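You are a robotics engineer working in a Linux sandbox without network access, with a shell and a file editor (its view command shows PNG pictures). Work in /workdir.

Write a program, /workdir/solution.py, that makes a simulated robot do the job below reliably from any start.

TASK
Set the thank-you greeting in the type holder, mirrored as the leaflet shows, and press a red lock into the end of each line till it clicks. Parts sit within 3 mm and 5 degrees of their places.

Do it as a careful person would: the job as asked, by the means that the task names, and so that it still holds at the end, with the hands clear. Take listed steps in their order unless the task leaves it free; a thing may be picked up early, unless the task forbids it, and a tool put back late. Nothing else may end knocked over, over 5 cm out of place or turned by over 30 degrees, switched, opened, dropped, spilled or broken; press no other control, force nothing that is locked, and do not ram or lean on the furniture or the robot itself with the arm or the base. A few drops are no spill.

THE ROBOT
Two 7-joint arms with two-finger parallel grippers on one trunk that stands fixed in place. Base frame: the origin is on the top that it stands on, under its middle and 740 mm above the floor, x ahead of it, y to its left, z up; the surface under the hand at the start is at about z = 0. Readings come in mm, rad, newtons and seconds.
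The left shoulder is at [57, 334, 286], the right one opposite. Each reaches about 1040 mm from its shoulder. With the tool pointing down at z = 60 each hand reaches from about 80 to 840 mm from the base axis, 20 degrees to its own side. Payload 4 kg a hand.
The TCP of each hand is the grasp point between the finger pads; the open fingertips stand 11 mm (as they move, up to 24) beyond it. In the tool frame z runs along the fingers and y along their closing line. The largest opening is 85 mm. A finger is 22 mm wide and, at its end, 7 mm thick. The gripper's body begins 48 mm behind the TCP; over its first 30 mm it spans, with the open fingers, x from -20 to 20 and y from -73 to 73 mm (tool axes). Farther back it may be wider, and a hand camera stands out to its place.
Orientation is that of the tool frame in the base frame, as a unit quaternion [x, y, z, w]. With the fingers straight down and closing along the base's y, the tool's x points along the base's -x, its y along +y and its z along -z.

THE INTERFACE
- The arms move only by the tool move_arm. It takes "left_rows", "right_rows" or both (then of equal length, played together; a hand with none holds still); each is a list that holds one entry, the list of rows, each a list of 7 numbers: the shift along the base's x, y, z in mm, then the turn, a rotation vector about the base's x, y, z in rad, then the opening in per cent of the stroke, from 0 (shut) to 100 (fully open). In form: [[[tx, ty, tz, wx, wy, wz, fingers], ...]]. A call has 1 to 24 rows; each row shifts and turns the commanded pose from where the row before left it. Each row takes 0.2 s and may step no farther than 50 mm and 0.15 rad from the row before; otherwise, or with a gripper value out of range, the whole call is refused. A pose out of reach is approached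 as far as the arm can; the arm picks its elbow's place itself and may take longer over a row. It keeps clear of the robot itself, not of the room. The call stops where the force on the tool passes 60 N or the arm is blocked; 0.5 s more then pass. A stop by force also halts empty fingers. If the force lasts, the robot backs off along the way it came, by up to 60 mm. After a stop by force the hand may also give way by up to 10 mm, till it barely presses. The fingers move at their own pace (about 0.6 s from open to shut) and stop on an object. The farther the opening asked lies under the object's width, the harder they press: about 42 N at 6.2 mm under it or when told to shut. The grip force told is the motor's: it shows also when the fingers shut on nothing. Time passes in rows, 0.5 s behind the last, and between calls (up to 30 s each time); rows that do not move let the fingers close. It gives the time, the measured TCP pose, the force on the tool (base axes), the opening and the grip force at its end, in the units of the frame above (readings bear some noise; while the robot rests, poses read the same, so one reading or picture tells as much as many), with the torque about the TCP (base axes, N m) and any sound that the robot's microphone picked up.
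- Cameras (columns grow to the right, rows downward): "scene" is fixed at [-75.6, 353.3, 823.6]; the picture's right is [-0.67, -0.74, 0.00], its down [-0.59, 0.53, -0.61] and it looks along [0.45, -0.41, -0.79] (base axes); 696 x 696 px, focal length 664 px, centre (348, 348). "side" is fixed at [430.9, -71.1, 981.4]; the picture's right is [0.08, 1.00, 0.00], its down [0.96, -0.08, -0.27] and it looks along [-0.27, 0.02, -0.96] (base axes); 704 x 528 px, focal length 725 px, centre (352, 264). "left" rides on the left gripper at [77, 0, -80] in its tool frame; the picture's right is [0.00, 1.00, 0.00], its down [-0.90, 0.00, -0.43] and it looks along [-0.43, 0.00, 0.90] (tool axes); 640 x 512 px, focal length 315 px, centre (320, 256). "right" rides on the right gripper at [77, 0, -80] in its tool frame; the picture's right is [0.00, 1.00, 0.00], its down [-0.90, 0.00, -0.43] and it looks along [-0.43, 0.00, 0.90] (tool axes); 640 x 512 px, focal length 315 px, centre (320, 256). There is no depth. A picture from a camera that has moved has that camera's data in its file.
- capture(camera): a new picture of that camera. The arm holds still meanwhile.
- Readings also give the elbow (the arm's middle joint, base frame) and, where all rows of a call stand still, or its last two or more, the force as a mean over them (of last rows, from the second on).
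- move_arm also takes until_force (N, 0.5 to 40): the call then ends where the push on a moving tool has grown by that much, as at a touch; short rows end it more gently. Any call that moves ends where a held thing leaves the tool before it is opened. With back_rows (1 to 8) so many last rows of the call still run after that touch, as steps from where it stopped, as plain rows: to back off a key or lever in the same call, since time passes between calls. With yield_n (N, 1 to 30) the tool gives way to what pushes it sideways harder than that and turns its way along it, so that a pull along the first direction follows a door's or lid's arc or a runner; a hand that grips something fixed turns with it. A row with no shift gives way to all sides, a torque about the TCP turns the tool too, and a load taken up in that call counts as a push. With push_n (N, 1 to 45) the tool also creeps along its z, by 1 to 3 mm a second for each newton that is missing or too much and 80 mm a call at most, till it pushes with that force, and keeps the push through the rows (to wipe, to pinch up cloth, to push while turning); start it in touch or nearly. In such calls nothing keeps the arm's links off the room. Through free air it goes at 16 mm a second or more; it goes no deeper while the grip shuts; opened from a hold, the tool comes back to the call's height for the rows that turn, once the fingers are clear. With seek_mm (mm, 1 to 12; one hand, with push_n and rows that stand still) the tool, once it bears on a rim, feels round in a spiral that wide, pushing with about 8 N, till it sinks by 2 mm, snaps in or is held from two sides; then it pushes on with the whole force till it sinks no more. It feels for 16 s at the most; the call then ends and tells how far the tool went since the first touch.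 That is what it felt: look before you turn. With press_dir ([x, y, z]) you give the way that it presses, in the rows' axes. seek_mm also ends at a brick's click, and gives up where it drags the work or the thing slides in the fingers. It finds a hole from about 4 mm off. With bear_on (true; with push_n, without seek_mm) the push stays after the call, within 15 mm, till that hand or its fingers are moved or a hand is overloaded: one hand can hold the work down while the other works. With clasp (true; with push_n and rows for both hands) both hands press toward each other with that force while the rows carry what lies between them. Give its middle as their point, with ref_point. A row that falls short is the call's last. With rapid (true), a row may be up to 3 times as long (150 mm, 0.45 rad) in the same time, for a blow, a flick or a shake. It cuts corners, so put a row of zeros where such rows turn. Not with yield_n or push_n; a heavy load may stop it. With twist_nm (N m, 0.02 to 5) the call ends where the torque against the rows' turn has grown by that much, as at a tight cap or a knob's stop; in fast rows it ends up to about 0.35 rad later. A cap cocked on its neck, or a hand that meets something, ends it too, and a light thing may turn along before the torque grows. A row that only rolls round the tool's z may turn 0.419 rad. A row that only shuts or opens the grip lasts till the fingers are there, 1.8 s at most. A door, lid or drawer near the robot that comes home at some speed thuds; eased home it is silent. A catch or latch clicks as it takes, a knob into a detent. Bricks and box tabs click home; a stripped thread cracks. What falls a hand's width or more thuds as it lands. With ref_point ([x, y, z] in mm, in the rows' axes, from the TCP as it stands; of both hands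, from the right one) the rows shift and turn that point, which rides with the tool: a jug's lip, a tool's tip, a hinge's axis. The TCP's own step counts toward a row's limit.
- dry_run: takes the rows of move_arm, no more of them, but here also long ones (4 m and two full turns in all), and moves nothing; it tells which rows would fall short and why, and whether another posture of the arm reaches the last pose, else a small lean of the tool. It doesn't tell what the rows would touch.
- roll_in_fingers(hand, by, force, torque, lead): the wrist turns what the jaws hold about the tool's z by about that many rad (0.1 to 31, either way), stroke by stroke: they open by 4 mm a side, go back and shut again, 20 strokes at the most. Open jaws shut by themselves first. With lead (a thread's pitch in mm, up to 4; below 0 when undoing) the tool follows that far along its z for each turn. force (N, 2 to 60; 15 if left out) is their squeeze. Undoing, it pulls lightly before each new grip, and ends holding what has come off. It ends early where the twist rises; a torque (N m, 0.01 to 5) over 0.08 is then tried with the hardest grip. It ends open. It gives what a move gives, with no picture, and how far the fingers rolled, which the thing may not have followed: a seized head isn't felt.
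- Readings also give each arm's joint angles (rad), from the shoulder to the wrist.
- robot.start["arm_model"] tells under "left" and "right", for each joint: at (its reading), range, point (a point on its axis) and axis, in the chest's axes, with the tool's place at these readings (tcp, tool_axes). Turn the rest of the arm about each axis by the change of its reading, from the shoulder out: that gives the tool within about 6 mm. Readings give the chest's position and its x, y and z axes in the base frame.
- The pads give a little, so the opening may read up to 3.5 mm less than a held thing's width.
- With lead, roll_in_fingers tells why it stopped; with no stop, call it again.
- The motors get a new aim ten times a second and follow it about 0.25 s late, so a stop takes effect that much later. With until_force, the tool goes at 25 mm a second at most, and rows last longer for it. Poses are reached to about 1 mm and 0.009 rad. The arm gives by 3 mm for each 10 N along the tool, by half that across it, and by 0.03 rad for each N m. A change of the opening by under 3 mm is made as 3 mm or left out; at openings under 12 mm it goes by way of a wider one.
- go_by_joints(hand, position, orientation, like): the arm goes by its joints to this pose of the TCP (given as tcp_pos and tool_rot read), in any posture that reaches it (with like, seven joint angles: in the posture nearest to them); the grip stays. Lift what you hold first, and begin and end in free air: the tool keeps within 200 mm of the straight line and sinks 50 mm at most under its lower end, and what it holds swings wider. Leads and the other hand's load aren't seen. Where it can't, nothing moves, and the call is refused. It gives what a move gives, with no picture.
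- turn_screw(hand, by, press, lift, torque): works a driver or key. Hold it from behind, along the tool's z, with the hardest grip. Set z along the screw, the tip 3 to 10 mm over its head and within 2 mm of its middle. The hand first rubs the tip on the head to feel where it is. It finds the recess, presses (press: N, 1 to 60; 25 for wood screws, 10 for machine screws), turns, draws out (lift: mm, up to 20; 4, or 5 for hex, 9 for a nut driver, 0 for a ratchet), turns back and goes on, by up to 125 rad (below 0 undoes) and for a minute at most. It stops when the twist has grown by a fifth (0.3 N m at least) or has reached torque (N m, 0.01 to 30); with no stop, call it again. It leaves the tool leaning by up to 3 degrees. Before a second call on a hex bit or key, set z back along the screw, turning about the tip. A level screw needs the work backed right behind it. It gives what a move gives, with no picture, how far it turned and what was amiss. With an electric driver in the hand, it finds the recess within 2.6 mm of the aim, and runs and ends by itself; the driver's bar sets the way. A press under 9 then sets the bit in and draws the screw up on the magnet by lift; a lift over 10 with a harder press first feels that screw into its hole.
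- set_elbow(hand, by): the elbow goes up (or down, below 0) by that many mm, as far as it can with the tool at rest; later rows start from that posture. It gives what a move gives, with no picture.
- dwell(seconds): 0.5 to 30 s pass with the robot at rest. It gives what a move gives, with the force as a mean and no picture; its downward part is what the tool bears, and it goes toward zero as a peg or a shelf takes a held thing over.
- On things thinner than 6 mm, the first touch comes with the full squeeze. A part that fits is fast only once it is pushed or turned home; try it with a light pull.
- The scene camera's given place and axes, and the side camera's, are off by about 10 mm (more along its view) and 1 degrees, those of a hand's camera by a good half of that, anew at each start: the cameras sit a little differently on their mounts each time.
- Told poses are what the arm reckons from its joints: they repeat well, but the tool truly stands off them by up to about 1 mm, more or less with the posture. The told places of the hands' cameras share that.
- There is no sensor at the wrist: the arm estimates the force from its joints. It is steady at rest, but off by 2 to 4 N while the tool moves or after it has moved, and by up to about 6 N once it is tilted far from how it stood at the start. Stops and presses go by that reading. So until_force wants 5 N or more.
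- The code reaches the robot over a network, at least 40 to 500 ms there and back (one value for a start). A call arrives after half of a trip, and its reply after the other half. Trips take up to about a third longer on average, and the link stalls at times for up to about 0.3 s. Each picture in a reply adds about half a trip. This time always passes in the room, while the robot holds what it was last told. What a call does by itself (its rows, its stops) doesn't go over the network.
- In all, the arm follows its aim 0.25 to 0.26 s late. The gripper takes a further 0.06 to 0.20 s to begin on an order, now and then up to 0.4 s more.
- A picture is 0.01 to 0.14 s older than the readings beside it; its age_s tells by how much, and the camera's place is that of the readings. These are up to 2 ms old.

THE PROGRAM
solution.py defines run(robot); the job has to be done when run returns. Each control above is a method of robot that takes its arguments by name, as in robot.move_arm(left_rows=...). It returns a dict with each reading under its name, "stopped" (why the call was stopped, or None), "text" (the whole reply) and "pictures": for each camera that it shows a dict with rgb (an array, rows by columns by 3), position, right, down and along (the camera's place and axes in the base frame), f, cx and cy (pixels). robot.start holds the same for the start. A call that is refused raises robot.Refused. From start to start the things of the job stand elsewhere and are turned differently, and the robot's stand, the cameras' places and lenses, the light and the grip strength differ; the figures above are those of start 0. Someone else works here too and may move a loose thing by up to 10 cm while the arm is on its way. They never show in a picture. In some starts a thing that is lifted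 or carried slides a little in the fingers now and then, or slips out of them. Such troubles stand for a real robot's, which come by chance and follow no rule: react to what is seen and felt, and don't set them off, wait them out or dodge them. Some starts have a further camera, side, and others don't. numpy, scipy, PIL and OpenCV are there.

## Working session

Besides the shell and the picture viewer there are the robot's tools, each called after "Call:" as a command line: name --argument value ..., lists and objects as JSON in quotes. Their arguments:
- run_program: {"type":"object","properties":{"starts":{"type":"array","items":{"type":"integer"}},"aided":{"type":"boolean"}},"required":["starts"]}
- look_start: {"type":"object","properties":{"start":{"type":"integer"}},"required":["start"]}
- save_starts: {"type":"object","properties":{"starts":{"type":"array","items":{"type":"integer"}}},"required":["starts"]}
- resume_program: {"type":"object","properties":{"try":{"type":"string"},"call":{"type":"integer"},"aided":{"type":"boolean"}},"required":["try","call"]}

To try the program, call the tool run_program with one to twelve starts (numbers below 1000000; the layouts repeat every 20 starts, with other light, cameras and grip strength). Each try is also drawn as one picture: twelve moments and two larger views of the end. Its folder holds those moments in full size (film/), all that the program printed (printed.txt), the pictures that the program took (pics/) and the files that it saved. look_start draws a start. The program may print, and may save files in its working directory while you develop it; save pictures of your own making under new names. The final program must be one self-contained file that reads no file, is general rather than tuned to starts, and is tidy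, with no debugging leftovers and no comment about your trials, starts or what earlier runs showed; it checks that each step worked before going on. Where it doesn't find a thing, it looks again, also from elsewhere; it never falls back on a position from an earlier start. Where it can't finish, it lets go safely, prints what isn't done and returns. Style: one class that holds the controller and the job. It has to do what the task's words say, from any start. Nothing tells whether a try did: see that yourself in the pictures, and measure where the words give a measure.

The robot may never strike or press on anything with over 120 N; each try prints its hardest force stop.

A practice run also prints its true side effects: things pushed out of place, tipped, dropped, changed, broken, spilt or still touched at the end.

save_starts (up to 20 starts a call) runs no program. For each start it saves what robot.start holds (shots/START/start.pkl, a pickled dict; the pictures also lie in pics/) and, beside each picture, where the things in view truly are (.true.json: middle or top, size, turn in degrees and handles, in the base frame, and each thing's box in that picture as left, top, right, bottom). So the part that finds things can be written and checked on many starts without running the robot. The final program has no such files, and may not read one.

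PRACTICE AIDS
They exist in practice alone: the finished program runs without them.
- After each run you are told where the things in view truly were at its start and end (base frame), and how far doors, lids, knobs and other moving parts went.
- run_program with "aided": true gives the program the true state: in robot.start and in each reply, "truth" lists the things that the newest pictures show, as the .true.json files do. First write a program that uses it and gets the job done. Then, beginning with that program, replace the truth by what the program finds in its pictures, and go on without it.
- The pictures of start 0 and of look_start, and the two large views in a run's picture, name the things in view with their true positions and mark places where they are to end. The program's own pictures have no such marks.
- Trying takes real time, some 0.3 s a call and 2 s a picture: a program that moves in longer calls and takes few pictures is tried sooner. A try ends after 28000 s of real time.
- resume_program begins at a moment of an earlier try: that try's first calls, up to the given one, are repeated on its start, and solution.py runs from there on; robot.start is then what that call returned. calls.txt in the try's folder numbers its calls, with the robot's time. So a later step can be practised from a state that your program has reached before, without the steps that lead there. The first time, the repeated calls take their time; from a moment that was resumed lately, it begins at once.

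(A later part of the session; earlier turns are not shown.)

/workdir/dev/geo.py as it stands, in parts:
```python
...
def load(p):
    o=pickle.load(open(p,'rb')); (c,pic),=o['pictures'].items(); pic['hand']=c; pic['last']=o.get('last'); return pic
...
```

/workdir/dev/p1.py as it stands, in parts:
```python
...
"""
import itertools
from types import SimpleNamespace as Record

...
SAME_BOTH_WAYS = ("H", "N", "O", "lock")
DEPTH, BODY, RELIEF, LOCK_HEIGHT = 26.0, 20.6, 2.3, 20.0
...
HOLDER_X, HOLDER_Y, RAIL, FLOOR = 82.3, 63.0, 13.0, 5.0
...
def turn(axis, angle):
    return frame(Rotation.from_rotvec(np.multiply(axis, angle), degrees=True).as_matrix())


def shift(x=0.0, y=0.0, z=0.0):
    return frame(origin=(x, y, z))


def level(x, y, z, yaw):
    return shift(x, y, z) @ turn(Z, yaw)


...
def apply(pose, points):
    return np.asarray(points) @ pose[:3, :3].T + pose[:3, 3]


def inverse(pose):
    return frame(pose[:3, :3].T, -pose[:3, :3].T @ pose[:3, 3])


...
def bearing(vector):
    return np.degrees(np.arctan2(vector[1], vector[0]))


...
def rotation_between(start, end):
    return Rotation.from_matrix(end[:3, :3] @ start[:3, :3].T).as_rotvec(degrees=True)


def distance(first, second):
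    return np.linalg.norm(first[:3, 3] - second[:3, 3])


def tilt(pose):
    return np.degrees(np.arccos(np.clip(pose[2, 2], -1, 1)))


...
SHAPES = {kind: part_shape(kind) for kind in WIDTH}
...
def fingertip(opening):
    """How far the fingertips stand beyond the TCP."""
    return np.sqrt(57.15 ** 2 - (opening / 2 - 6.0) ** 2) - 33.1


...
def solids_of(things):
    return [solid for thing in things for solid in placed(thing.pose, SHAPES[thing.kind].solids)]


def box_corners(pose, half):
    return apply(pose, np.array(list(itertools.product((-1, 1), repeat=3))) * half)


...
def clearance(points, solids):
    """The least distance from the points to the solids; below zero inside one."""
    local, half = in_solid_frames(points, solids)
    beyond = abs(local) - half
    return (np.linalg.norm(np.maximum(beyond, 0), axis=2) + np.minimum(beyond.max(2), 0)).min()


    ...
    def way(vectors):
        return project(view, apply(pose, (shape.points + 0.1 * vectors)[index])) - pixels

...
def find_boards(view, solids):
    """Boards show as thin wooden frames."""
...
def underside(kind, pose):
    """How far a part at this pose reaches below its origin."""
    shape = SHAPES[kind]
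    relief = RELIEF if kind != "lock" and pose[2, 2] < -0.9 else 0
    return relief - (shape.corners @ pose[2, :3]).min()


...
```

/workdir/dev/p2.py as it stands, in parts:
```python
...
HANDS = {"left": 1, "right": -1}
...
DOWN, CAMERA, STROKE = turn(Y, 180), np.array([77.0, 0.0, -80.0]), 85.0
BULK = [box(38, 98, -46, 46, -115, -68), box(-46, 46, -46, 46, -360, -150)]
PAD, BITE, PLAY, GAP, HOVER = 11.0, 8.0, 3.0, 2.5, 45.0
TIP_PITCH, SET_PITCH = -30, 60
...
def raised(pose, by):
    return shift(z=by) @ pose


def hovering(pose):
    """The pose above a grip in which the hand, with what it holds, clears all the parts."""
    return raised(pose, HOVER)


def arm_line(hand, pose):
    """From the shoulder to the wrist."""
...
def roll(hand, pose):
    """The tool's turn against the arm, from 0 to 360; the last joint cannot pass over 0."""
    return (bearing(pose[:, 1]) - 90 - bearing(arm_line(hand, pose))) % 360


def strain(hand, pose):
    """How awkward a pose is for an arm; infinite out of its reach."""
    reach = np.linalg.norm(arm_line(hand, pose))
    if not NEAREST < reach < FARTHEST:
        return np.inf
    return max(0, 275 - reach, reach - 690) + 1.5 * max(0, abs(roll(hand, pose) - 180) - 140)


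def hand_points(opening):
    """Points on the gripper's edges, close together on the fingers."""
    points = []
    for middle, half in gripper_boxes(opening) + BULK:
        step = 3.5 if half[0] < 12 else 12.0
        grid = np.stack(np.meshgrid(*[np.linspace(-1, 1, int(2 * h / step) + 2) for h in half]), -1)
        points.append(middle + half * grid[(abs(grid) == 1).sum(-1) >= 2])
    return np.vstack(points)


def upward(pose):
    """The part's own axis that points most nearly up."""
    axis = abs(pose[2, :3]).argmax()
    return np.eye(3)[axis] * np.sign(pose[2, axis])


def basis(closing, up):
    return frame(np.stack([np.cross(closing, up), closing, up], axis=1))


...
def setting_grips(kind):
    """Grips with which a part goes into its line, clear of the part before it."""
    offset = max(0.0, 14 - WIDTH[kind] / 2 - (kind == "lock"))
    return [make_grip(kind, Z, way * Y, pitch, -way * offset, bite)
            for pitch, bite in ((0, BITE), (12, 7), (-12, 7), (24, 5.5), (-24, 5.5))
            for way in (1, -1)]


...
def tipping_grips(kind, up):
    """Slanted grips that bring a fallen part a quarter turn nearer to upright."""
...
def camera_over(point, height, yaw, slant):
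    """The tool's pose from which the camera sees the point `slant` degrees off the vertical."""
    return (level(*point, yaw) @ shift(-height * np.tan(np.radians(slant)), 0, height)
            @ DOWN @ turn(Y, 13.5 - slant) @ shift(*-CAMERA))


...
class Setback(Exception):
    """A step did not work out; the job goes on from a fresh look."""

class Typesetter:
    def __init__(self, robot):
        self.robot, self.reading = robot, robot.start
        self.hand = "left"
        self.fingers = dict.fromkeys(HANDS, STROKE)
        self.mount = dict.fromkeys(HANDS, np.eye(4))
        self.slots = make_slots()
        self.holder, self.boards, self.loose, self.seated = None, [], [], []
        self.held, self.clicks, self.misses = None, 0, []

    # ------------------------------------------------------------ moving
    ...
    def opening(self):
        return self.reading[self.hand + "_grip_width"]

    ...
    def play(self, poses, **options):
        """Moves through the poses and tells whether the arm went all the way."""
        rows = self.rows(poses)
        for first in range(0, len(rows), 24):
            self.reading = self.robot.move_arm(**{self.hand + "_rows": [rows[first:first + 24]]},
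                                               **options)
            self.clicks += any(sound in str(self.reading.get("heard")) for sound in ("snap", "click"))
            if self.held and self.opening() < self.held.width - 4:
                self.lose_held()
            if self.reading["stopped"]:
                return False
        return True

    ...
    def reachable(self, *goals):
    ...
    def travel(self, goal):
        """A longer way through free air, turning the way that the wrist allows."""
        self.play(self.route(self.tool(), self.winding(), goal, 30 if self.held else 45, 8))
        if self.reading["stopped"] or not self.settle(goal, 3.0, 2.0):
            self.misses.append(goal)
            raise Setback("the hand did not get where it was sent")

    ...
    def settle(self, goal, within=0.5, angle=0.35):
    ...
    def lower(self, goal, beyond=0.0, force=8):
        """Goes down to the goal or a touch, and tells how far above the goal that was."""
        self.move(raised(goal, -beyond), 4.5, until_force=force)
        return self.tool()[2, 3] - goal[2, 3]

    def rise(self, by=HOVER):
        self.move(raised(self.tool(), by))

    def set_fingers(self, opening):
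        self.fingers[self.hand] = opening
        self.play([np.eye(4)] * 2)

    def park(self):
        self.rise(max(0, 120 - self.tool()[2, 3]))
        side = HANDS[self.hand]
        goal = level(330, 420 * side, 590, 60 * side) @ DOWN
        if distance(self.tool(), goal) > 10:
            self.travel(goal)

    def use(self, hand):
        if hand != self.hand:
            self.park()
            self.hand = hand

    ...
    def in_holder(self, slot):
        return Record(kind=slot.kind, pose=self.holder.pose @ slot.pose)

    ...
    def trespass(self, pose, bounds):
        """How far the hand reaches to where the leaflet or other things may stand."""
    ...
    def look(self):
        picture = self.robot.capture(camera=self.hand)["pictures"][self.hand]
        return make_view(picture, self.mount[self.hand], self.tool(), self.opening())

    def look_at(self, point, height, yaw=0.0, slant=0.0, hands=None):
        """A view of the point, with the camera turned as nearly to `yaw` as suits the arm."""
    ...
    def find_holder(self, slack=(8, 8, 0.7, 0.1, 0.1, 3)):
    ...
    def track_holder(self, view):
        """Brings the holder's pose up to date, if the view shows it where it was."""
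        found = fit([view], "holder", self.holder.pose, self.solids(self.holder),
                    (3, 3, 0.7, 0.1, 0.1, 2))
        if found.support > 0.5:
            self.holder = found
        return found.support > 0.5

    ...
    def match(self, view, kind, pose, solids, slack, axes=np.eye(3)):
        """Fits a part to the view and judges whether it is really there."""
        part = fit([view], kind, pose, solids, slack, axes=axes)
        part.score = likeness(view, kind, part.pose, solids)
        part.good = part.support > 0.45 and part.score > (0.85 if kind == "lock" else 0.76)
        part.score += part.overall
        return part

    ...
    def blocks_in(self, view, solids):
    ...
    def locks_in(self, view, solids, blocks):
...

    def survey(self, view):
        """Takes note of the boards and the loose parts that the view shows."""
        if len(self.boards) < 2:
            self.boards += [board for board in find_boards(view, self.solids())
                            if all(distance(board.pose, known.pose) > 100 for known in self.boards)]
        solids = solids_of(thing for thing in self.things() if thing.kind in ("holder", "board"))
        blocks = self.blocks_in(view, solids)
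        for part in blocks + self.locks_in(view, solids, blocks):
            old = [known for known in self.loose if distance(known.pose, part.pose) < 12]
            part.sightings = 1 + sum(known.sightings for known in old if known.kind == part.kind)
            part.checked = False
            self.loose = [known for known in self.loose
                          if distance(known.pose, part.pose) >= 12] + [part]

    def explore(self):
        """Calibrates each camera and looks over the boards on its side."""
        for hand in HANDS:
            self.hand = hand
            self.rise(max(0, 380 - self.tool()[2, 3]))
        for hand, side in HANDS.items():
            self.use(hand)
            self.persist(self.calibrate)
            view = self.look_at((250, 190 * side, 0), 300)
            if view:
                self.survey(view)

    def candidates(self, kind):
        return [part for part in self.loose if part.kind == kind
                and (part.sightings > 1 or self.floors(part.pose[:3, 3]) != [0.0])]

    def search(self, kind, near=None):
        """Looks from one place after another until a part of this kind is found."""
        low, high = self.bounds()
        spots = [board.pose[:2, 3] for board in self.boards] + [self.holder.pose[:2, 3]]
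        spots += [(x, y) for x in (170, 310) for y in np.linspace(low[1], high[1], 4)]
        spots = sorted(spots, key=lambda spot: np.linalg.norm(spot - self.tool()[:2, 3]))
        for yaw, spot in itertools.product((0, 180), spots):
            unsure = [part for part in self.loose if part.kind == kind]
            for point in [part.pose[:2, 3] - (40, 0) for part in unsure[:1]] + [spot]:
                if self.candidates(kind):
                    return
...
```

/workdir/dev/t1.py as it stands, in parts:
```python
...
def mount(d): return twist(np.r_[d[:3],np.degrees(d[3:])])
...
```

```bash
cd /workdir && python3 - <<'E'
s=open('dev/p2.py').read()
head=s[:s.index("    def survey(self, view):")]
head=head.replace('''    return raised(pose, HOVER)


def arm_line''','''    return raised(pose, HOVER + 0.35 * (180 - tilt(pose)))


def alike(first, second, within, angle):
    return (np.linalg.norm((first - second)[:2, 3]) < within
            and np.linalg.norm(rotation_between(first, second)) < angle)


def arm_line''')
head=head.replace("11.0, 8.0, 3.0, 2.5, 45.0","11.0, 8.0, 3.0, 2.5, 37.0")
head=head.replace("def hand_points(","@functools.lru_cache\ndef hand_points(")
head=head.replace('''        self.holder, self.boards, self.loose, self.seated = None, [], [], []
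        self.held, self.clicks, self.misses = None, 0, []
''','''        self.holder, self.boards = None, []
        self.loose, self.doubtful, self.seated, self.locked = [], [], [], []
        self.held, self.clicks, self.misses = None, 0, []
''')
head=head.replace('''                self.lose_held()
''','''                kind, self.held = self.held.kind, None
                raise Setback(f"the {kind} slipped out of the fingers")
''')
head=head.replace('''        self.move(raised(self.tool(), by))
''','''        if by > 1:
            self.move(raised(self.tool(), by))
''')
head=head.replace("self.rise(max(0, 120 - self.tool()[2, 3]))","self.rise(120 - self.tool()[2, 3])")
tail='''    def survey(self, view):
        """Takes note of the boards and loose parts; a part on the bare table must show twice."""
        if len(self.boards) < 2:
            self.boards += [board for board in find_boards(view, self.solids())
                            if all(distance(board.pose, known.pose) > 100 for known in self.boards)]
        solids = solids_of([self.holder] + self.boards)
        blocks = self.blocks_in(view, solids)
        for part in blocks + self.locks_in(view, solids, blocks):
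            before = [old for old in self.loose + self.doubtful if distance(old.pose, part.pose) < 12]
            again = any(old.kind == part.kind and distance(old.pose, part.pose) < 6 for old in before)
            for old in before:
                self.forget(old)
            part.checked = part.kind != "lock" or tilt(part.pose) < 30
            on_table = self.floors(part.pose[:3, 3])[0] == 0
            (self.doubtful if on_table and not again else self.loose).append(part)

    def survey_at(self, spot, height, yaw, hands=HANDS):
        view = self.look_at((*spot, 0), height, yaw, hands=hands)
        if view:
            self.survey(view)

    def forget(self, part):
        self.loose = [other for other in self.loose if other is not part]
        self.doubtful = [other for other in self.doubtful if other is not part]

    def candidates(self, kind):
        return [part for part in self.loose if part.kind == kind]

    def search(self, kind):
        """Looks from one place after another until a part of this kind is known."""
        low, high = self.bounds()
        here = np.clip(self.tool()[:2, 3], low[:2], high[:2] - (60, 0))
        spots = [thing.pose[:2, 3] for thing in self.boards + [self.holder]]
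        spots += [(x, y) for x in (170, high[0] - 60) for y in np.linspace(low[1], high[1], 4)]
        spots = [here] + sorted(spots, key=lambda spot: np.linalg.norm(spot - here))
        for yaw, spot in itertools.product((0, 180), spots):
            for part in self.doubtful:
                if part.kind == kind and not self.candidates(kind):
                    self.survey_at(part.pose[:2, 3] - (30, 0), 190, yaw)
                    self.forget(part)
            if self.candidates(kind):
                return
            self.survey_at(spot, 220, yaw)
        raise Hopeless(f"no {kind} is to be seen")

    def confirm(self, view, part, both_ways=False):
        """Refits a loose part in a close view; surveys the view if the part is not there."""
        poses = [part.pose] + ([part.pose @ turn(Y, 180)] if both_ways else [])
        fits = [self.match(view, part.kind, pose, self.solids(part), (3, 3, 1, 1, 1, 5))
                for pose in poses]
        best = max(fits, key=lambda one: one.score)
        if not best.good:
            self.forget(part)
            self.survey(view)
            raise Setback(f"the {part.kind} is not where it was")
        part.pose = best.pose

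    def examine(self, lock):
        """Looks at a fallen lock's profile, to tell its tapered end from its top."""
        middle, yaw = lock.pose[:3, 3], bearing(lock.pose[:, 1])
        yaw = min((yaw, yaw + 180), key=lambda one: self.cost_of(
            self.hand, camera_over(middle, 115, one, 35), self.bounds()))
        view = self.look_at(middle, 115, yaw, 35, HANDS)
        if view:
            self.confirm(view, lock, both_ways=True)
        lock.checked = True

    def check_held(self, view):
        """Brings the grip up to date, as the part may have slid in the fingers."""
        tool, kind = self.tool(), self.held.kind
        middle = inverse(self.held.grip)[:3, 3]
        slides = [shift(x, 0, z) @ shift(*middle) @ turn(Y, angle) @ shift(*-middle)
                  for x, z, angle in itertools.product((0, -4, 4), (0, 4), (0, -12, 12))]
        fits = []
        for slide in slides:
            fits.append(self.match(view, kind, tool @ slide @ inverse(self.held.grip), [],
                                   (2, 0.5, 2, 0.3, 4, 0.5), tool[:3, :3]))
            if fits[0].good and fits[0].overall > 0.7:
                break
        best = max(fits, key=lambda one: one.score)
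        if best.good:
            self.held.grip = inverse(best.pose) @ tool

    # ------------------------------------------------------------ planning

    def room(self, pose, opening, solids):
        """The clearance round the gripper at this pose."""
        points = apply(pose, hand_points(opening))
        points = points[points[:, 2] < 60]
        return min(points[:, 2].min(), clearance(points, solids)) if len(points) else 30.0

    def cost_of(self, hand, pose, bounds):
        cost = max(strain(hand, pose), strain(hand, hovering(pose)))
        if cost < np.inf:
            cost += 3 * self.trespass(pose, bounds)
            cost += 150 * sum(alike(pose, miss, 5, 8) for miss in self.misses)
        return cost

    def picks(self, part, pose, grips):
        """The ways to take the part, were it at this pose, with each hand."""
        solids, bounds = self.solids(part), self.bounds()
        for grip in grips:
            room = self.room(pose @ grip.pose, grip.width + 2 * PLAY, solids)
            for hand in HANDS if room > 1.0 else ():
                cost = (self.cost_of(hand, pose @ grip.pose, bounds) + 3 * abs(grip.pitch)
                        + 10 * max(0, 3 - room) + 30 * (hand != self.hand))
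                if cost < np.inf:
                    yield Record(cost=cost, hand=hand, grip=grip, part=part, pose=pose)

    def setting_moves(self, part, pose, slot):
        """Moves that take an upright part from this pose straight to its slot."""
        if tilt(pose) > 30:
            return
        solids, bounds, target = self.solids(part), self.bounds(), self.in_holder(slot).pose
        for angle in (0, 180) if part.kind in SAME_BOTH_WAYS else (0,):
            for move in self.picks(part, pose @ turn(Z, angle), setting_grips(part.kind)):
                start, end = move.pose @ move.grip.pose, target @ move.grip.pose
                move.cost += (self.cost_of(move.hand, end, bounds) + 0.05 * distance(start, end)
                              + 0.1 * abs(roll(move.hand, end) - roll(move.hand, start)))
                if move.cost < np.inf and self.room(end, DEPTH, solids) > 0.5:
                    move.target, move.slot = target, slot
                    yield move

    def free_spots(self, part):
        """Flat places with room for a part, each with a cost, and what stands round them."""
        corners = np.vstack([box_corners(*solid) for solid in solids_of(self.boards + [self.holder])])
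        walls = [(pose, half) for pose, half in self.solids(part) if pose[2, 3] + half[2] > 7]
        spots = []
        for x in np.arange(140, corners[:, 0].max() - 30, 20):
            for y in np.arange(corners[:, 1].min() + 30, corners[:, 1].max() - 30, 20):
                floors, room = self.floors((x, y, 0)), clearance(np.array([[x, y, 8.0]]), walls)
                cost = min(strain(hand, level(x, y, 40, 180) @ DOWN) for hand in HANDS)
                if len(floors) < 3 and room > 18 and cost < np.inf:
                    cost += 2 * max(0, 42 - room) + 20 * (floors[0] == 0) + 100 * (len(floors) - 1)
                    spots.append((cost, np.array([x, y, floors[0]])))
        return spots, walls

    def put_downs(self, hand, part, grip, start):
        """Poses in which the hand can put the part down with `grip.up` upward, the best first."""
        spots, walls = self.free_spots(part)
        solids, bounds, options = self.solids(part), self.bounds(), []
        rest = inverse(basis(grip.closing, grip.up))
        rests = [level(0, 0, underside(part.kind, rest), yaw) @ rest for yaw in range(0, 360, 30)]
        lean = np.sin(np.radians(tilt(rest @ grip.pose)))
        for cost, spot in spots:
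            here = []
            for target in (shift(*spot) @ rest for rest in rests):
                end = target @ grip.pose
                here.append((cost + strain(hand, end) + 0.15 * distance(start, end)
                             + 0.1 * abs(roll(hand, end) - roll(hand, start))
                             + lean * abs(roll(hand, end) - 180), target))
            options += sorted(here, key=lambda option: option[0])[:2]
        for cost, target in sorted(options, key=lambda option: option[0])[:150]:
            end = target @ grip.pose
            if (cost < np.inf and self.cost_of(hand, end, bounds) < strain(hand, end) + 40
                    and clearance(apply(target, SHAPES[part.kind].points), walls) > 5
                    and self.room(end, grip.width + 2 * PLAY, solids) > 1.0):
                yield target

    def within_grasp(self, part, pose, slot):
        """Whether the next move could go on from this pose."""
        moves = (self.setting_moves(part, pose, slot) if tilt(pose) < 30
                 else self.picks(part, pose, tipping_grips(part.kind, upward(pose))))
        return any(move.cost < (130 if tilt(pose) < 30 else 200) for move in moves)

    def staging_moves(self, parts, grips, slot=None):
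        """Moves that put one of the parts down elsewhere, ready for its slot if that is given."""
        picks = [move for part in parts
                 for move in self.picks(part, part.pose, grips(part.kind, upward(part.pose)))]
        for move in sorted(picks, key=lambda move: move.cost)[:8]:
            targets = self.put_downs(move.hand, move.part, move.grip, move.pose @ move.grip.pose)
            targets = (target for target in itertools.islice(targets, 25)
                       if distance(target, move.pose) > 40 * (slot is None)
                       and (slot is None or self.within_grasp(move.part, target, slot)))
            for target in itertools.islice(targets, 3):
                yield Record(**vars(move), target=target, slot=None)

    def plan(self, slot):
        """The next move for a slot: set its part, stand it up, shift it, or clear its way."""
        parts = self.candidates(slot.kind)
        direct = sorted((move for part in parts for move in self.setting_moves(part, part.pose, slot)),
                        key=lambda move: move.cost)
        fallen = [part for part in parts if tilt(part.pose) > 30]
        if not direct and not all(part.checked for part in fallen):
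            self.examine(next(part for part in fallen if not part.checked))
            return self.plan(slot)
        neighbours = [other for other in self.loose for part in parts if other is not part
                      and clearance(other.pose[None, :3, 3], solids_of([part])) < 40]
        for move in itertools.chain((move for move in direct if move.cost < 200),
                                    self.staging_moves(fallen, tipping_grips, slot),
                                    self.staging_moves(parts, moving_grips, slot),
                                    (move for move in direct if move.cost >= 200),
                                    self.staging_moves(neighbours, moving_grips)):
            start, end = move.pose @ move.grip.pose, move.target @ move.grip.pose
            self.use(move.hand)
            if self.reachable(hovering(start), start, hovering(start), hovering(end), end):
                return move
        raise Hopeless(f"there is no way to take the {slot.kind}")

    # ------------------------------------------------------------ handling the parts

    def pick(self, move):
        part, grip = move.part, move.grip
        part.pose, self.fingers[self.hand] = move.pose, grip.width + 2 * PLAY
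        self.travel(hovering(part.pose @ grip.pose))
        self.confirm(self.look(), part)
        goal = part.pose @ grip.pose
        self.move(raised(goal, 26))
        landed = self.lower(goal) > 2.5
        if not landed:
            self.set_fingers(0)
        if landed or abs(self.opening() - grip.width) > 3:
            self.misses.append(goal)
            self.set_fingers(grip.width + 2 * PLAY)
            self.move(hovering(goal))
            self.forget(part)
            self.survey(self.look())
            raise Setback(f"the fingers missed the {part.kind}")
        off = (inverse(goal) @ self.tool())[:3, 3]
        self.forget(part)
        self.held = Record(kind=part.kind, grip=grip.pose @ shift(off[0], 0, off[2]),
                           width=grip.width, closing=grip.closing, up=grip.up)
        self.move(hovering(goal))

    def release(self, play):
        """Lets go and rises; the part counts as loose until it is seen in its slot."""
        part = Record(kind=self.held.kind, pose=self.tool() @ inverse(self.held.grip), checked=True)
        opening, self.held = self.held.width + 2 * play, None
        self.loose.append(part)
        self.set_fingers(opening)
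        self.move(hovering(self.tool()))
        return part

    def put_down(self, target):
        self.travel(hovering(target @ self.held.grip))
        self.check_held(self.look())
        goal = target @ self.held.grip
        self.move(raised(goal, 26))
        if self.lower(goal, 8) > 4:
            self.misses.append(goal)
            raise Setback(f"something is in the way under the {self.held.kind}")
        self.release(PLAY)

    def set_aside(self):
        """Puts what the hand still holds down on a free spot."""
        held = self.held
        grip = Record(pose=held.grip, width=held.width, closing=held.closing, up=held.up)
        for target in itertools.islice(self.put_downs(self.hand, held, grip, self.tool()), 12):
            if self.reachable(hovering(target @ held.grip), target @ held.grip):
                return self.put_down(target)
        raise Hopeless(f"there is no room to put the {held.kind} down")

    def sight_slot(self, entry):
        """Brings the part over its slot and looks at both it and the holder."""
        for _ in range(3):
            self.travel(hovering(self.holder.pose @ entry @ self.held.grip))
            view = self.look()
            self.check_held(view)
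            if self.track_holder(view):
                return
            self.find_holder()
        raise Setback("the holder does not show well from over the slot")

    def seat(self, slot):
        """Lowers the held part into its line and slides a block up to the one before it."""
        lock = slot.kind == "lock"
        entry = slot.pose @ shift(0 if lock else -GAP)
        for aside in (0, 0, 0.8, -0.8):
            self.sight_slot(entry)
            goal = self.holder.pose @ entry @ shift(y=aside) @ self.held.grip
            over_rails = raised(goal, RAIL - FLOOR + 2.5)
            self.move(raised(goal, 28))
            if self.lower(over_rails) < 2:
                self.settle(over_rails)
                if -3.5 < self.lower(goal, 6, 12 if lock else 8) < 4.5:
                    break
            self.move(hovering(goal))
        else:
            raise Setback(f"the {slot.kind} does not go into its line")
        if not lock:
            snug = self.holder.pose @ slot.pose @ shift(0.5, aside) @ self.held.grip
            self.move(raised(snug, self.tool()[2, 3] - snug[2, 3] + 0.3), 1.5)
        part = self.release(2.0)
        view = self.look()
        self.track_holder(view)
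        self.confirm(view, part)

    def in_place(self, pose, slot):
        target = self.in_holder(slot).pose
        angles = (0, 180) if slot.kind in SAME_BOTH_WAYS else (0,)
        return (abs(pose[2, 3] - target[2, 3]) < (5 if slot.kind == "lock" else 2.5)
                and any(alike(pose @ turn(Z, angle), target, 3, 5) for angle in angles))

    def fill(self, slot):
        """Goes on, move by move, until the slot's part has been seen sitting in it."""
        for _ in range(6):
            if self.held:
                self.set_aside()
            if not self.candidates(slot.kind):
                self.search(slot.kind)
            for part in self.candidates(slot.kind):
                if self.in_place(part.pose, slot):
                    self.forget(part)
                    self.seated.append(slot)
                    return
            move = self.plan(slot)
            self.pick(move)
            if move.slot:
                self.clicks = 0
                self.seat(slot)
            else:
                self.put_down(move.target)
        raise Setback(f"the {slot.kind} is still not in its place")

    def press(self, slot):
        """Presses a lock home with the shut fingers, a little harder each time, till it clicks."""
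        if not self.clicks:
            top = self.in_holder(slot).pose @ shift(-5.5, 0, LOCK_HEIGHT / 2 + fingertip(0))
            goals = [(hand, top @ turn(Z, angle) @ DOWN) for hand in HANDS for angle in (0, 180)]
            hand, goal = min(goals, key=lambda one: self.cost_of(*one, self.bounds())
                             + 100 * (one[0] != self.hand) + 100 * (not alike(one[1], self.tool(), 20, 20)))
            self.use(hand)
            self.fingers[hand] = 0
            self.travel(raised(goal, 22))
            self.lower(goal, 5)
            depth, unloaded = 0, min(0, self.reading[hand + "_ft_force"][2])
            while not self.clicks and depth < 22 and self.reading[hand + "_ft_force"][2] - unloaded < 49:
                if not self.play([np.eye(4)] + [shift(z=-2.5)] * 2):
                    break
                depth += 2.5
            self.play([np.eye(4), shift(z=depth + 5)])
            self.move(hovering(goal))
        if not self.clicks:
            self.find_holder()
            raise Setback("the lock has not clicked")
        self.locked.append(slot)

    # ------------------------------------------------------------ the job

    def persist(self, step, *arguments, tries=3):
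        for _ in range(tries):
            try:
                return step(*arguments)
            except (Setback, self.robot.Refused) as setback:
                print(f"Trying again: {setback}.")
                self.rise(85 - self.tool()[2, 3])
        raise Hopeless(f"{step.__name__} failed {tries} times")

    def explore(self):
        """Calibrates each hand's camera and looks over the things on its side."""
        for self.hand in HANDS:
            self.rise(380 - self.tool()[2, 3])
        for hand, side in HANDS.items():
            self.use(hand)
            self.persist(self.calibrate)
            self.persist(self.survey_at, (250, 200 * side), 290, 20 * side, [hand])

    def inspect(self):
        """A last look: a slot counts as done only if its part still sits in it."""
        unseen = list(self.seated)
        for yaw in (0, 180, 90):
            view = self.look_at(self.holder.pose[:3, 3], 190, yaw)
            if view and self.track_holder(view):
                for slot in list(unseen):
                    others = [self.in_holder(other) for other in self.seated if other is not slot]
                    part = self.match(view, slot.kind, self.in_holder(slot).pose,
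                                      solids_of(others + [self.holder]), (2, 2, 1, 1, 1, 3))
                    if part.good and self.in_place(part.pose, slot):
                        unseen = [other for other in unseen if other is not slot]
            if not unseen:
                break
        self.seated = [slot for slot in self.seated if all(slot is not other for other in unseen)]

    def withdraw(self):
        """Lets go of anything held, on whatever is under it, and takes the hand away."""
        if self.held:
            self.lower(raised(self.tool(), -self.tool()[2, 3]))
            self.release(PLAY)
        self.park()

    def run(self):
        try:
            self.explore()
            for slot in self.slots:
                self.persist(self.fill, slot, tries=8)
                if slot.kind == "lock":
                    self.persist(self.press, slot)
            self.persist(self.inspect)
        except (Hopeless, Setback, self.robot.Refused) as trouble:
            print(f"Giving up: {trouble}.")
        try:
            self.persist(self.withdraw)
        except Hopeless as trouble:
            print(f"The hand is not clear: {trouble}.")
        undone = [slot.kind for slot in self.slots
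                  if all(slot is not other for other in self.seated)
                  or slot.kind == "lock" and all(slot is not other for other in self.locked)]
        print("Not done: " + ", ".join(undone) if undone else "The greeting is set and locked.")


def run(robot):
    Typesetter(robot).run()
'''
head=head.replace('''class Typesetter:''','''class Hopeless(Exception):
    """The job cannot be finished."""


class Typesetter:''')
open('dev/p2.py','w').write(head+tail)
p=open('dev/p1.py').read()
p=p.replace("import itertools\n","import functools\nimport itertools\n")
open('dev/p1.py','w').write(p)
E
cat > dev/tail.py <<'E'


# ======================= development only
import pickle as _pk, time as _tm, traceback as _tb
_plain_run = run
class _Rec:
    def __init__(s, r):
        s.r, s.start, s.Refused, s.log = r, r.start, r.Refused, [('start', {}, {k: v for k, v in r.start.items() if k != 'pictures'})]
        s.t = 0
    def __getattr__(s, name):
        def call(**kw):
            try:
                o = getattr(s.r, name)(**kw)
            except s.Refused as e:
                s.log.append((name, kw, str(e))); _note('REFUSED', name, str(e)[:200]); raise
            s.t = o.get('time_s', s.t)
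            s.log.append((name, kw, o))
            if name == 'dry_run' and 'every row' not in o['text']: _note('dry:', o['text'][:260].replace('\n', ' | '))
            if name == 'move_arm':
                if o['stopped'] and 'as much as was asked' not in o['stopped']: _note('STOP', o['stopped'][:200])
                if o.get('heard'): _note('heard', o['heard'], [o[h + '_ft_force'] for h in HANDS])
                if 'out of reach' in o['text']: _note('SHORT', [l for l in o['text'].split('\n') if 'reach' in l][0][:200])
            return o
        return call
_R = None
_LOG = []
def _note(*a):
    _LOG.append('[%d %.0fs] ' % (len(_R.log) - 1, _R.t) + ' '.join(str(x) for x in a))
def _p(T): return '(%.1f %.1f %.1f y%.1f t%.1f)' % (*T[:3, 3], bearing(T[:, 0]), tilt(T))
def _f(f): return '%s%s s%.2f o%.2f l%.2f' % (f.kind, _p(f.pose), f.support, f.overall, getattr(f, 'score', f.overall) - f.overall)
def _wrap(name, before=None, after=None):
    old = getattr(Typesetter, name)
    def new(self, *a, **k):
        if before: before(self, *a, **k)
        r = old(self, *a, **k)
        if after: after(self, r, *a, **k)
        return r
    new.__name__ = name
    setattr(Typesetter, name, new)
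def _six(T): return np.round(np.r_[T[:3, 3], rotation_between(np.eye(4), T)], 2).tolist()
_wrap('calibrate', after=lambda s, r: _note('calibrated', s.hand, _six(s.mount[s.hand]), _p(s.holder.pose)))
_wrap('survey', after=lambda s, r, v: _note('survey', s.hand, 'boards', [_f(b) for b in s.boards], *['\n      ' + (_f(p) if hasattr(p, 'support') else p.kind + _p(p.pose)) + d for L, d in ((s.loose, ''), (s.doubtful, ' ?')) for p in L]))
_wrap('plan', after=lambda s, m, slot: _note('PLAN', slot.kind, m.hand, m.part.kind, _p(m.pose), '->', 'slot' if m.slot else _p(m.target), 'pitch', m.grip.pitch, 'cost %.0f' % m.cost, 'roll %.0f %.0f' % (roll(m.hand, m.pose @ m.grip.pose), roll(m.hand, m.target @ m.grip.pose))))
_M = []
_wrap('match', after=lambda s, r, *a: _M.append(r))
_wrap('confirm', before=lambda s, v, p, **k: (_M.clear(), _note('  confirm', p.kind, _p(p.pose))), after=lambda s, r, v, p, **k: _note('      ->', *[_f(m) for m in _M], 'in holder', _six(inverse(s.holder.pose) @ p.pose) if distance(s.holder.pose, p.pose) < 95 else ''))
_G = []
_wrap('check_held', before=lambda s, v: (_M.clear(), _G.append(s.held.grip)), after=lambda s, r, v: _note('  held', len(_M), _f(max(_M, key=lambda m: m.score)), 'change', _six(inverse(s.held.grip) @ _G[-1])))
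_wrap('track_holder', after=lambda s, r, v: _note('  holder', r, _f(s.holder) if r else ''))
_wrap('lower', after=lambda s, r, g, *a: _note('  lower %.1f' % r, 'xy', np.round((s.tool() - g)[:2, 3], 1), 'touch' if s.reading['stopped'] else ''))
_wrap('set_fingers', after=lambda s, r, o: _note('  fingers', o, s.opening(), s.reading[s.hand + '_ft_force']))
def run(robot):
    global _R
    _R = _Rec(robot)
    global print
    _print = print
    print = lambda *a: (_note('PRINT', *a), _print('[%d]' % (len(_R.log) - 1), *a))
    t = _tm.process_time()
    try:
        _plain_run(_R)
    except Exception:
        _note(_tb.format_exc()); _print(_tb.format_exc()[-600:])
    finally:
        _print('cpu %.0f s, sim %.0f s, calls %d' % (_tm.process_time() - t, _R.t, len(_R.log)))
        open('notes.txt', 'w').write('\n'.join(_LOG) + '\n')
        if not getattr(robot, 'replay', False):
            for _, _, o in _R.log:
                if isinstance(o, dict):
                    for p in o.get('pictures', {}).values():
                        p['rgb'] = cv2.imencode('.png', np.asarray(p['rgb'], np.uint8))[1]
            _pk.dump(_R.log, open('log.pkl', 'wb'))
E
cat > dev/build.sh <<'E'
#!/bin/bash
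cd /workdir
if [ "$1" = final ]; then cat dev/p1.py dev/p2.py > solution.py; else cat dev/p1.py dev/p2.py dev/tail.py > solution.py; fi
python3 -c "import solution" && wc -l solution.py; rm -rf __pycache__
E
chmod +x dev/build.sh; dev/build.sh; df -h /workdir | tail -1
```

```text
1548 solution.py
/dev/vda        252G  1.7G   80G   3% /
```

Call:
run_program --starts '[0]'

```text
start 0: the program ran to its end; ended at 10 s after 6 calls; force stops 0; side effects: none; picture: runs/006_start0/film.png
truly, at the start (base frame, mm): type holder middle [260.0, -67.0, 7.0], turned -82.0 degrees; letter t block middle [283.0, 215.0, 18.0], turned -91.0 degrees; letter h block middle [285.0, -280.0, 18.0], turned -90.0 degrees; letter a block middle [336.0, -232.0, 18.0], turned 166.0 degrees; letter n block middle [272.0, 79.0, 18.0], turned 87.0 degrees; letter k block middle [346.0, 194.0, 18.0], turned -96.0 degrees; heart type block middle [334.0, 91.0, 18.0], turned -91.0 degrees; letter y block middle [283.0, -328.0, 18.0], turned -44.0 degrees; letter o block middle [334.0, 153.0, 18.0], turned -91.0 degrees; letter u block middle [282.0, 154.0, 18.0], turned -91.0 degrees; heart type block middle [281.0, -218.0, 18.0], turned 164.0 degrees; wavy border stamp middle [233.0, -280.0, 18.0], turned -90.0 degrees; line lock middle [231.0, 216.0, 16.0], turned -91.0 degrees; line lock middle [218.0, 175.0, 13.0], turned -172.0 degrees; line lock middle [230.0, 92.0, 16.0], turned -91.0 degrees; type holder leaflet middle [528.0, -64.0, 133.0], turned -89.0 degrees
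truly, at the end (base frame, mm): type holder middle [260.0, -67.0, 7.0], turned -82.0 degrees; letter t block middle [283.0, 215.0, 18.0], turned -91.0 degrees; letter h block middle [285.0, -280.0, 18.0], turned -90.0 degrees; letter a block middle [336.0, -232.0, 18.0], turned 166.0 degrees; letter n block middle [272.0, 79.0, 18.0], turned 87.0 degrees; letter k block middle [346.0, 194.0, 18.0], turned -96.0 degrees; heart type block middle [334.0, 91.0, 18.0], turned -91.0 degrees; letter y block middle [283.0, -328.0, 18.0], turned -44.0 degrees; letter o block middle [334.0, 153.0, 18.0], turned -91.0 degrees; letter u block middle [282.0, 154.0, 18.0], turned -91.0 degrees; heart type block middle [281.0, -218.0, 18.0], turned 164.0 degrees; wavy border stamp middle [233.0, -280.0, 18.0], turned -90.0 degrees; line lock middle [231.0, 216.0, 16.0], turned -91.0 degrees; line lock middle [218.0, 175.0, 13.0], turned -172.0 degrees; line lock middle [230.0, 92.0, 16.0], turned -91.0 degrees; yellow t-shirt middle [389.0, 393.0, 22.0], its own corners (two of the hem, then the upper outer ends) [[362.0, 346.0, 2.0], [331.0, 406.0, 2.0], [360.0, 441.0, 1.0], [457.0, 314.0, 1.0]], the middle of its top edge [382.0, 422.0, 30.0], 29% lying open
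[3] Giving up: the hand did not get where it was sent.
[4] Trying again: the hand did not get where it was sent.
[5] Trying again: the hand did not get where it was sent.
[6] Trying again: the hand did not get where it was sent.
[6] The hand is not clear: withdraw failed 3 times.
[6] Not done: T, H, A, N, K, heart, Y, O, U, heart, border, lock, lock, lock
cpu 0 s, sim 10 s, calls 7
```

```bash
cd /workdir && cat runs/006_start0/notes.txt; cat > dev/lg.py <<'E'
import sys,pickle,numpy as np,glob
d=glob.glob('runs/%03d_*'%int(sys.argv[1]))[0] if sys.argv[1].isdigit() else sys.argv[1]
L=pickle.load(open(d+'/log.pkl','rb'))
for i in range(int(sys.argv[2]),min(len(L),int(sys.argv[3])+1)):
    n,kw,o=L[i]
    if isinstance(o,str): print(i,n,'REFUSED',o); continue
    h=[k[:-5] for k in kw if k.endswith('_rows')]
    if n=='move_arm':
        h=h[0]; r=np.array(kw[h+'_rows'][0])
        print(i,h,len(r),np.round(r[:,:3].sum(0),1),np.round(np.degrees(r[:,3:6].sum(0)),1),round(r[0,6]),'->',o[h+'_tcp_pos'],'F',o[h+'_ft_force'],'w',o[h+'_grip_width'],np.round(np.degrees(o[h+'_joint angles'])).astype(int).tolist(),o[h+'_elbow'],(o['stopped'] or '')[:70])
        if len(sys.argv)>4: print(o['text'])
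    else: print(i,n,{k:v for k,v in kw.items() if 'rows' not in k},o['text'][:300] if n=='dry_run' else '')
E
python3 dev/lg.py 6 1 6; python3 dev/lg.py 6 3 3 t
```

```text
[3 7s] SHORT right hand out of reach, approached as far as the arm can: row 7 (row 7: joint 6 at its end (1 is at the shoulder); short by 36.0 mm and 0.105 rad)
[3 7s] PRINT Giving up: the hand did not get where it was sent.
[4 8s] SHORT right hand out of reach, approached as far as the arm can: row 1 (row 1: joint 6 at its end (1 is at the shoulder); short by 37.0 mm and 0.105 rad)
[4 8s] PRINT Trying again: the hand did not get where it was sent.
[5 9s] SHORT right hand out of reach, approached as far as the arm can: row 1 (row 1: joint 6 at its end (1 is at the shoulder); short by 37.0 mm and 0.105 rad)
[5 9s] PRINT Trying again: the hand did not get where it was sent.
[6 10s] SHORT right hand out of reach, approached as far as the arm can: row 1 (row 1: joint 6 at its end (1 is at the shoulder); short by 37.0 mm and 0.105 rad)
[6 10s] PRINT Trying again: the hand did not get where it was sent.
[6 10s] PRINT The hand is not clear: withdraw failed 3 times.
[6 10s] PRINT Not done: T, H, A, N, K, heart, Y, O, U, heart, border, lock, lock, lockTraceback (most recent call last):
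  File "/workdir/dev/lg.py", line 3, in <module>
    L=pickle.load(open(d+'/log.pkl','rb'))
                  ~~~~^^^^^^^^^^^^^^^^^^^
FileNotFoundError: [Errno 2] No such file or directory: 'runs/006_start0/log.pkl'
Traceback (most recent call last):
  File "/workdir/dev/lg.py", line 3, in <module>
    L=pickle.load(open(d+'/log.pkl','rb'))
                  ~~~~^^^^^^^^^^^^^^^^^^^
FileNotFoundError: [Errno 2] No such file or directory: 'runs/006_start0/log.pkl'
```

```bash
cd /workdir && ls -la runs/006_start0; cat runs/006_start0/printed.txt | tail -5
```

```text
total 904
drwxr-xr-x 4 agent agent   4096 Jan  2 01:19 .
drwxr-xr-x 7 agent agent   4096 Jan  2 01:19 ..
-rw-r--r-- 1 agent agent    102 Jan  1  1970 calls.txt
drwxr-xr-x 2 agent agent   4096 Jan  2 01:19 film
-rw-r--r-- 1 agent agent 815635 Jan  1  1970 film.png
-rw-r--r-- 1 agent agent   1060 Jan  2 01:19 notes.txt
drwxr-xr-x 2 agent agent   4096 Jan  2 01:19 pics
-rw-r--r-- 1 agent agent    385 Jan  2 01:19 printed.txt
-rw-r--r-- 1 agent agent  74601 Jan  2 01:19 solution.py
[5] Trying again: the hand did not get where it was sent.
[6] Trying again: the hand did not get where it was sent.
[6] The hand is not clear: withdraw failed 3 times.
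[6] Not done: T, H, A, N, K, heart, Y, O, U, heart, border, lock, lock, lock
cpu 0 s, sim 10 s, calls 7
```

```bash
cd /workdir && python3 - <<'E'
s=open('dev/p2.py').read()
s=s.replace("goal = level(330, 420 * side, 590, 60 * side) @ DOWN","goal = level(490, 400 * side, 520, 180 + 10 * side) @ DOWN @ turn(Y, 40)")
open('dev/p2.py','w').write(s)
s=open('dev/tail.py').read()
s=s.replace("if not getattr(robot, 'replay', False):","if type(robot).__name__ != 'Replay':")
open('dev/tail.py','w').write(s)
E
cat > dev/replay.py <<'E'
"""python3 dev/replay.py RUN : runs the present code on the recorded replies until it deviates"""
import sys,pickle,glob,os,cv2,numpy as np
def load(run):
    d=glob.glob('/workdir/runs/%03d_*'%int(run))[0]
    L=pickle.load(open(d+'/log.pkl','rb'))
    for _,_,o in L:
        if isinstance(o,dict):
            for p in o.get('pictures',{}).values(): p['rgb']=cv2.imdecode(p['rgb'],1)
    return L
class Deviates(BaseException): pass
class Replay:
    class Refused(Exception): pass
    def __init__(s,L,stop=None): s.L=L; s.i=0; s.start=L[0][2]; s.stop=stop
    def __getattr__(s,name):
        def call(**kw):
            s.i+=1
            if s.i>=len(s.L) or s.L[s.i][0]!=name or (s.stop and s.i>s.stop): raise Deviates(s.i,name)
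            o=s.L[s.i][2]
            if isinstance(o,str): raise s.Refused(o)
            return o
        return call
def module():
    g={'__name__':'sol'}
    exec(compile(''.join(open('/workdir/dev/'+f).read() for f in('p1.py','p2.py','tail.py')),'/workdir/solution.py','exec'),g)
    return g
if __name__=='__main__':
    L=load(sys.argv[1]); g=module(); os.chdir('/tmp')
    try: g['run'](Replay(L,int(sys.argv[2]) if len(sys.argv)>2 else None))
    except Deviates as e: print('deviates',e)
E
dev/build.sh
```

```text
1548 solution.py
```

Call:
run_program --starts '[0]'

```text
start 0: the program ran to its end; ended at 280 s after 178 calls; force stops 0; side effects: none; picture: runs/007_start0/film.png
truly, at the start (base frame, mm): type holder middle [260.0, -67.0, 7.0], turned -82.0 degrees; letter t block middle [283.0, 215.0, 18.0], turned -91.0 degrees; letter h block middle [285.0, -280.0, 18.0], turned -90.0 degrees; letter a block middle [336.0, -232.0, 18.0], turned 166.0 degrees; letter n block middle [272.0, 79.0, 18.0], turned 87.0 degrees; letter k block middle [346.0, 194.0, 18.0], turned -96.0 degrees; heart type block middle [334.0, 91.0, 18.0], turned -91.0 degrees; letter y block middle [283.0, -328.0, 18.0], turned -44.0 degrees; letter o block middle [334.0, 153.0, 18.0], turned -91.0 degrees; letter u block middle [282.0, 154.0, 18.0], turned -91.0 degrees; heart type block middle [281.0, -218.0, 18.0], turned 164.0 degrees; wavy border stamp middle [233.0, -280.0, 18.0], turned -90.0 degrees; line lock middle [231.0, 216.0, 16.0], turned -91.0 degrees; line lock middle [218.0, 175.0, 13.0], turned -172.0 degrees; line lock middle [230.0, 92.0, 16.0], turned -91.0 degrees; type holder leaflet middle [528.0, -64.0, 133.0], turned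 -89.0 degrees
truly, at the end (base frame, mm): type holder middle [260.0, -67.0, 7.0], turned -82.0 degrees; letter t block middle [304.0, -79.0, 22.0], turned -22.0 degrees; letter h block middle [285.0, -280.0, 18.0], turned -90.0 degrees; letter a block middle [336.0, -231.0, 18.0], turned 168.0 degrees; letter n block middle [272.0, 79.0, 18.0], turned 87.0 degrees; letter k block middle [346.0, 194.0, 18.0], turned -96.0 degrees; heart type block middle [334.0, 91.0, 18.0], turned -91.0 degrees; letter y block middle [283.0, -328.0, 18.0], turned -44.0 degrees; letter o block middle [334.0, 153.0, 18.0], turned -91.0 degrees; letter u block middle [282.0, 154.0, 18.0], turned -91.0 degrees; heart type block middle [281.0, -218.0, 18.0], turned 165.0 degrees; wavy border stamp middle [233.0, -280.0, 18.0], turned -90.0 degrees; line lock middle [231.0, 216.0, 16.0], turned -91.0 degrees; line lock middle [218.0, 175.0, 13.0], turned -172.0 degrees; line lock middle [230.0, 92.0, 16.0], turned -91.0 degrees
[48] Trying again: the T is not where it was.
[71] Trying again: the holder does not show well from over the slot.
[86] Trying again: the fingers missed the T.
[95] Trying again: the fingers missed the T.
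[98] Trying again: the T is not where it was.
[139] Trying again: the holder does not show well from over the slot.
[149] Trying again: the T is not where it was.
[172] Trying again: the holder does not show well from over the slot.
[172] Giving up: fill failed 8 times.
[178] Not done: T, H, A, N, K, heart, Y, O, U, heart, border, lock, lock, lock
cpu 17 s, sim 280 s, calls 179
```

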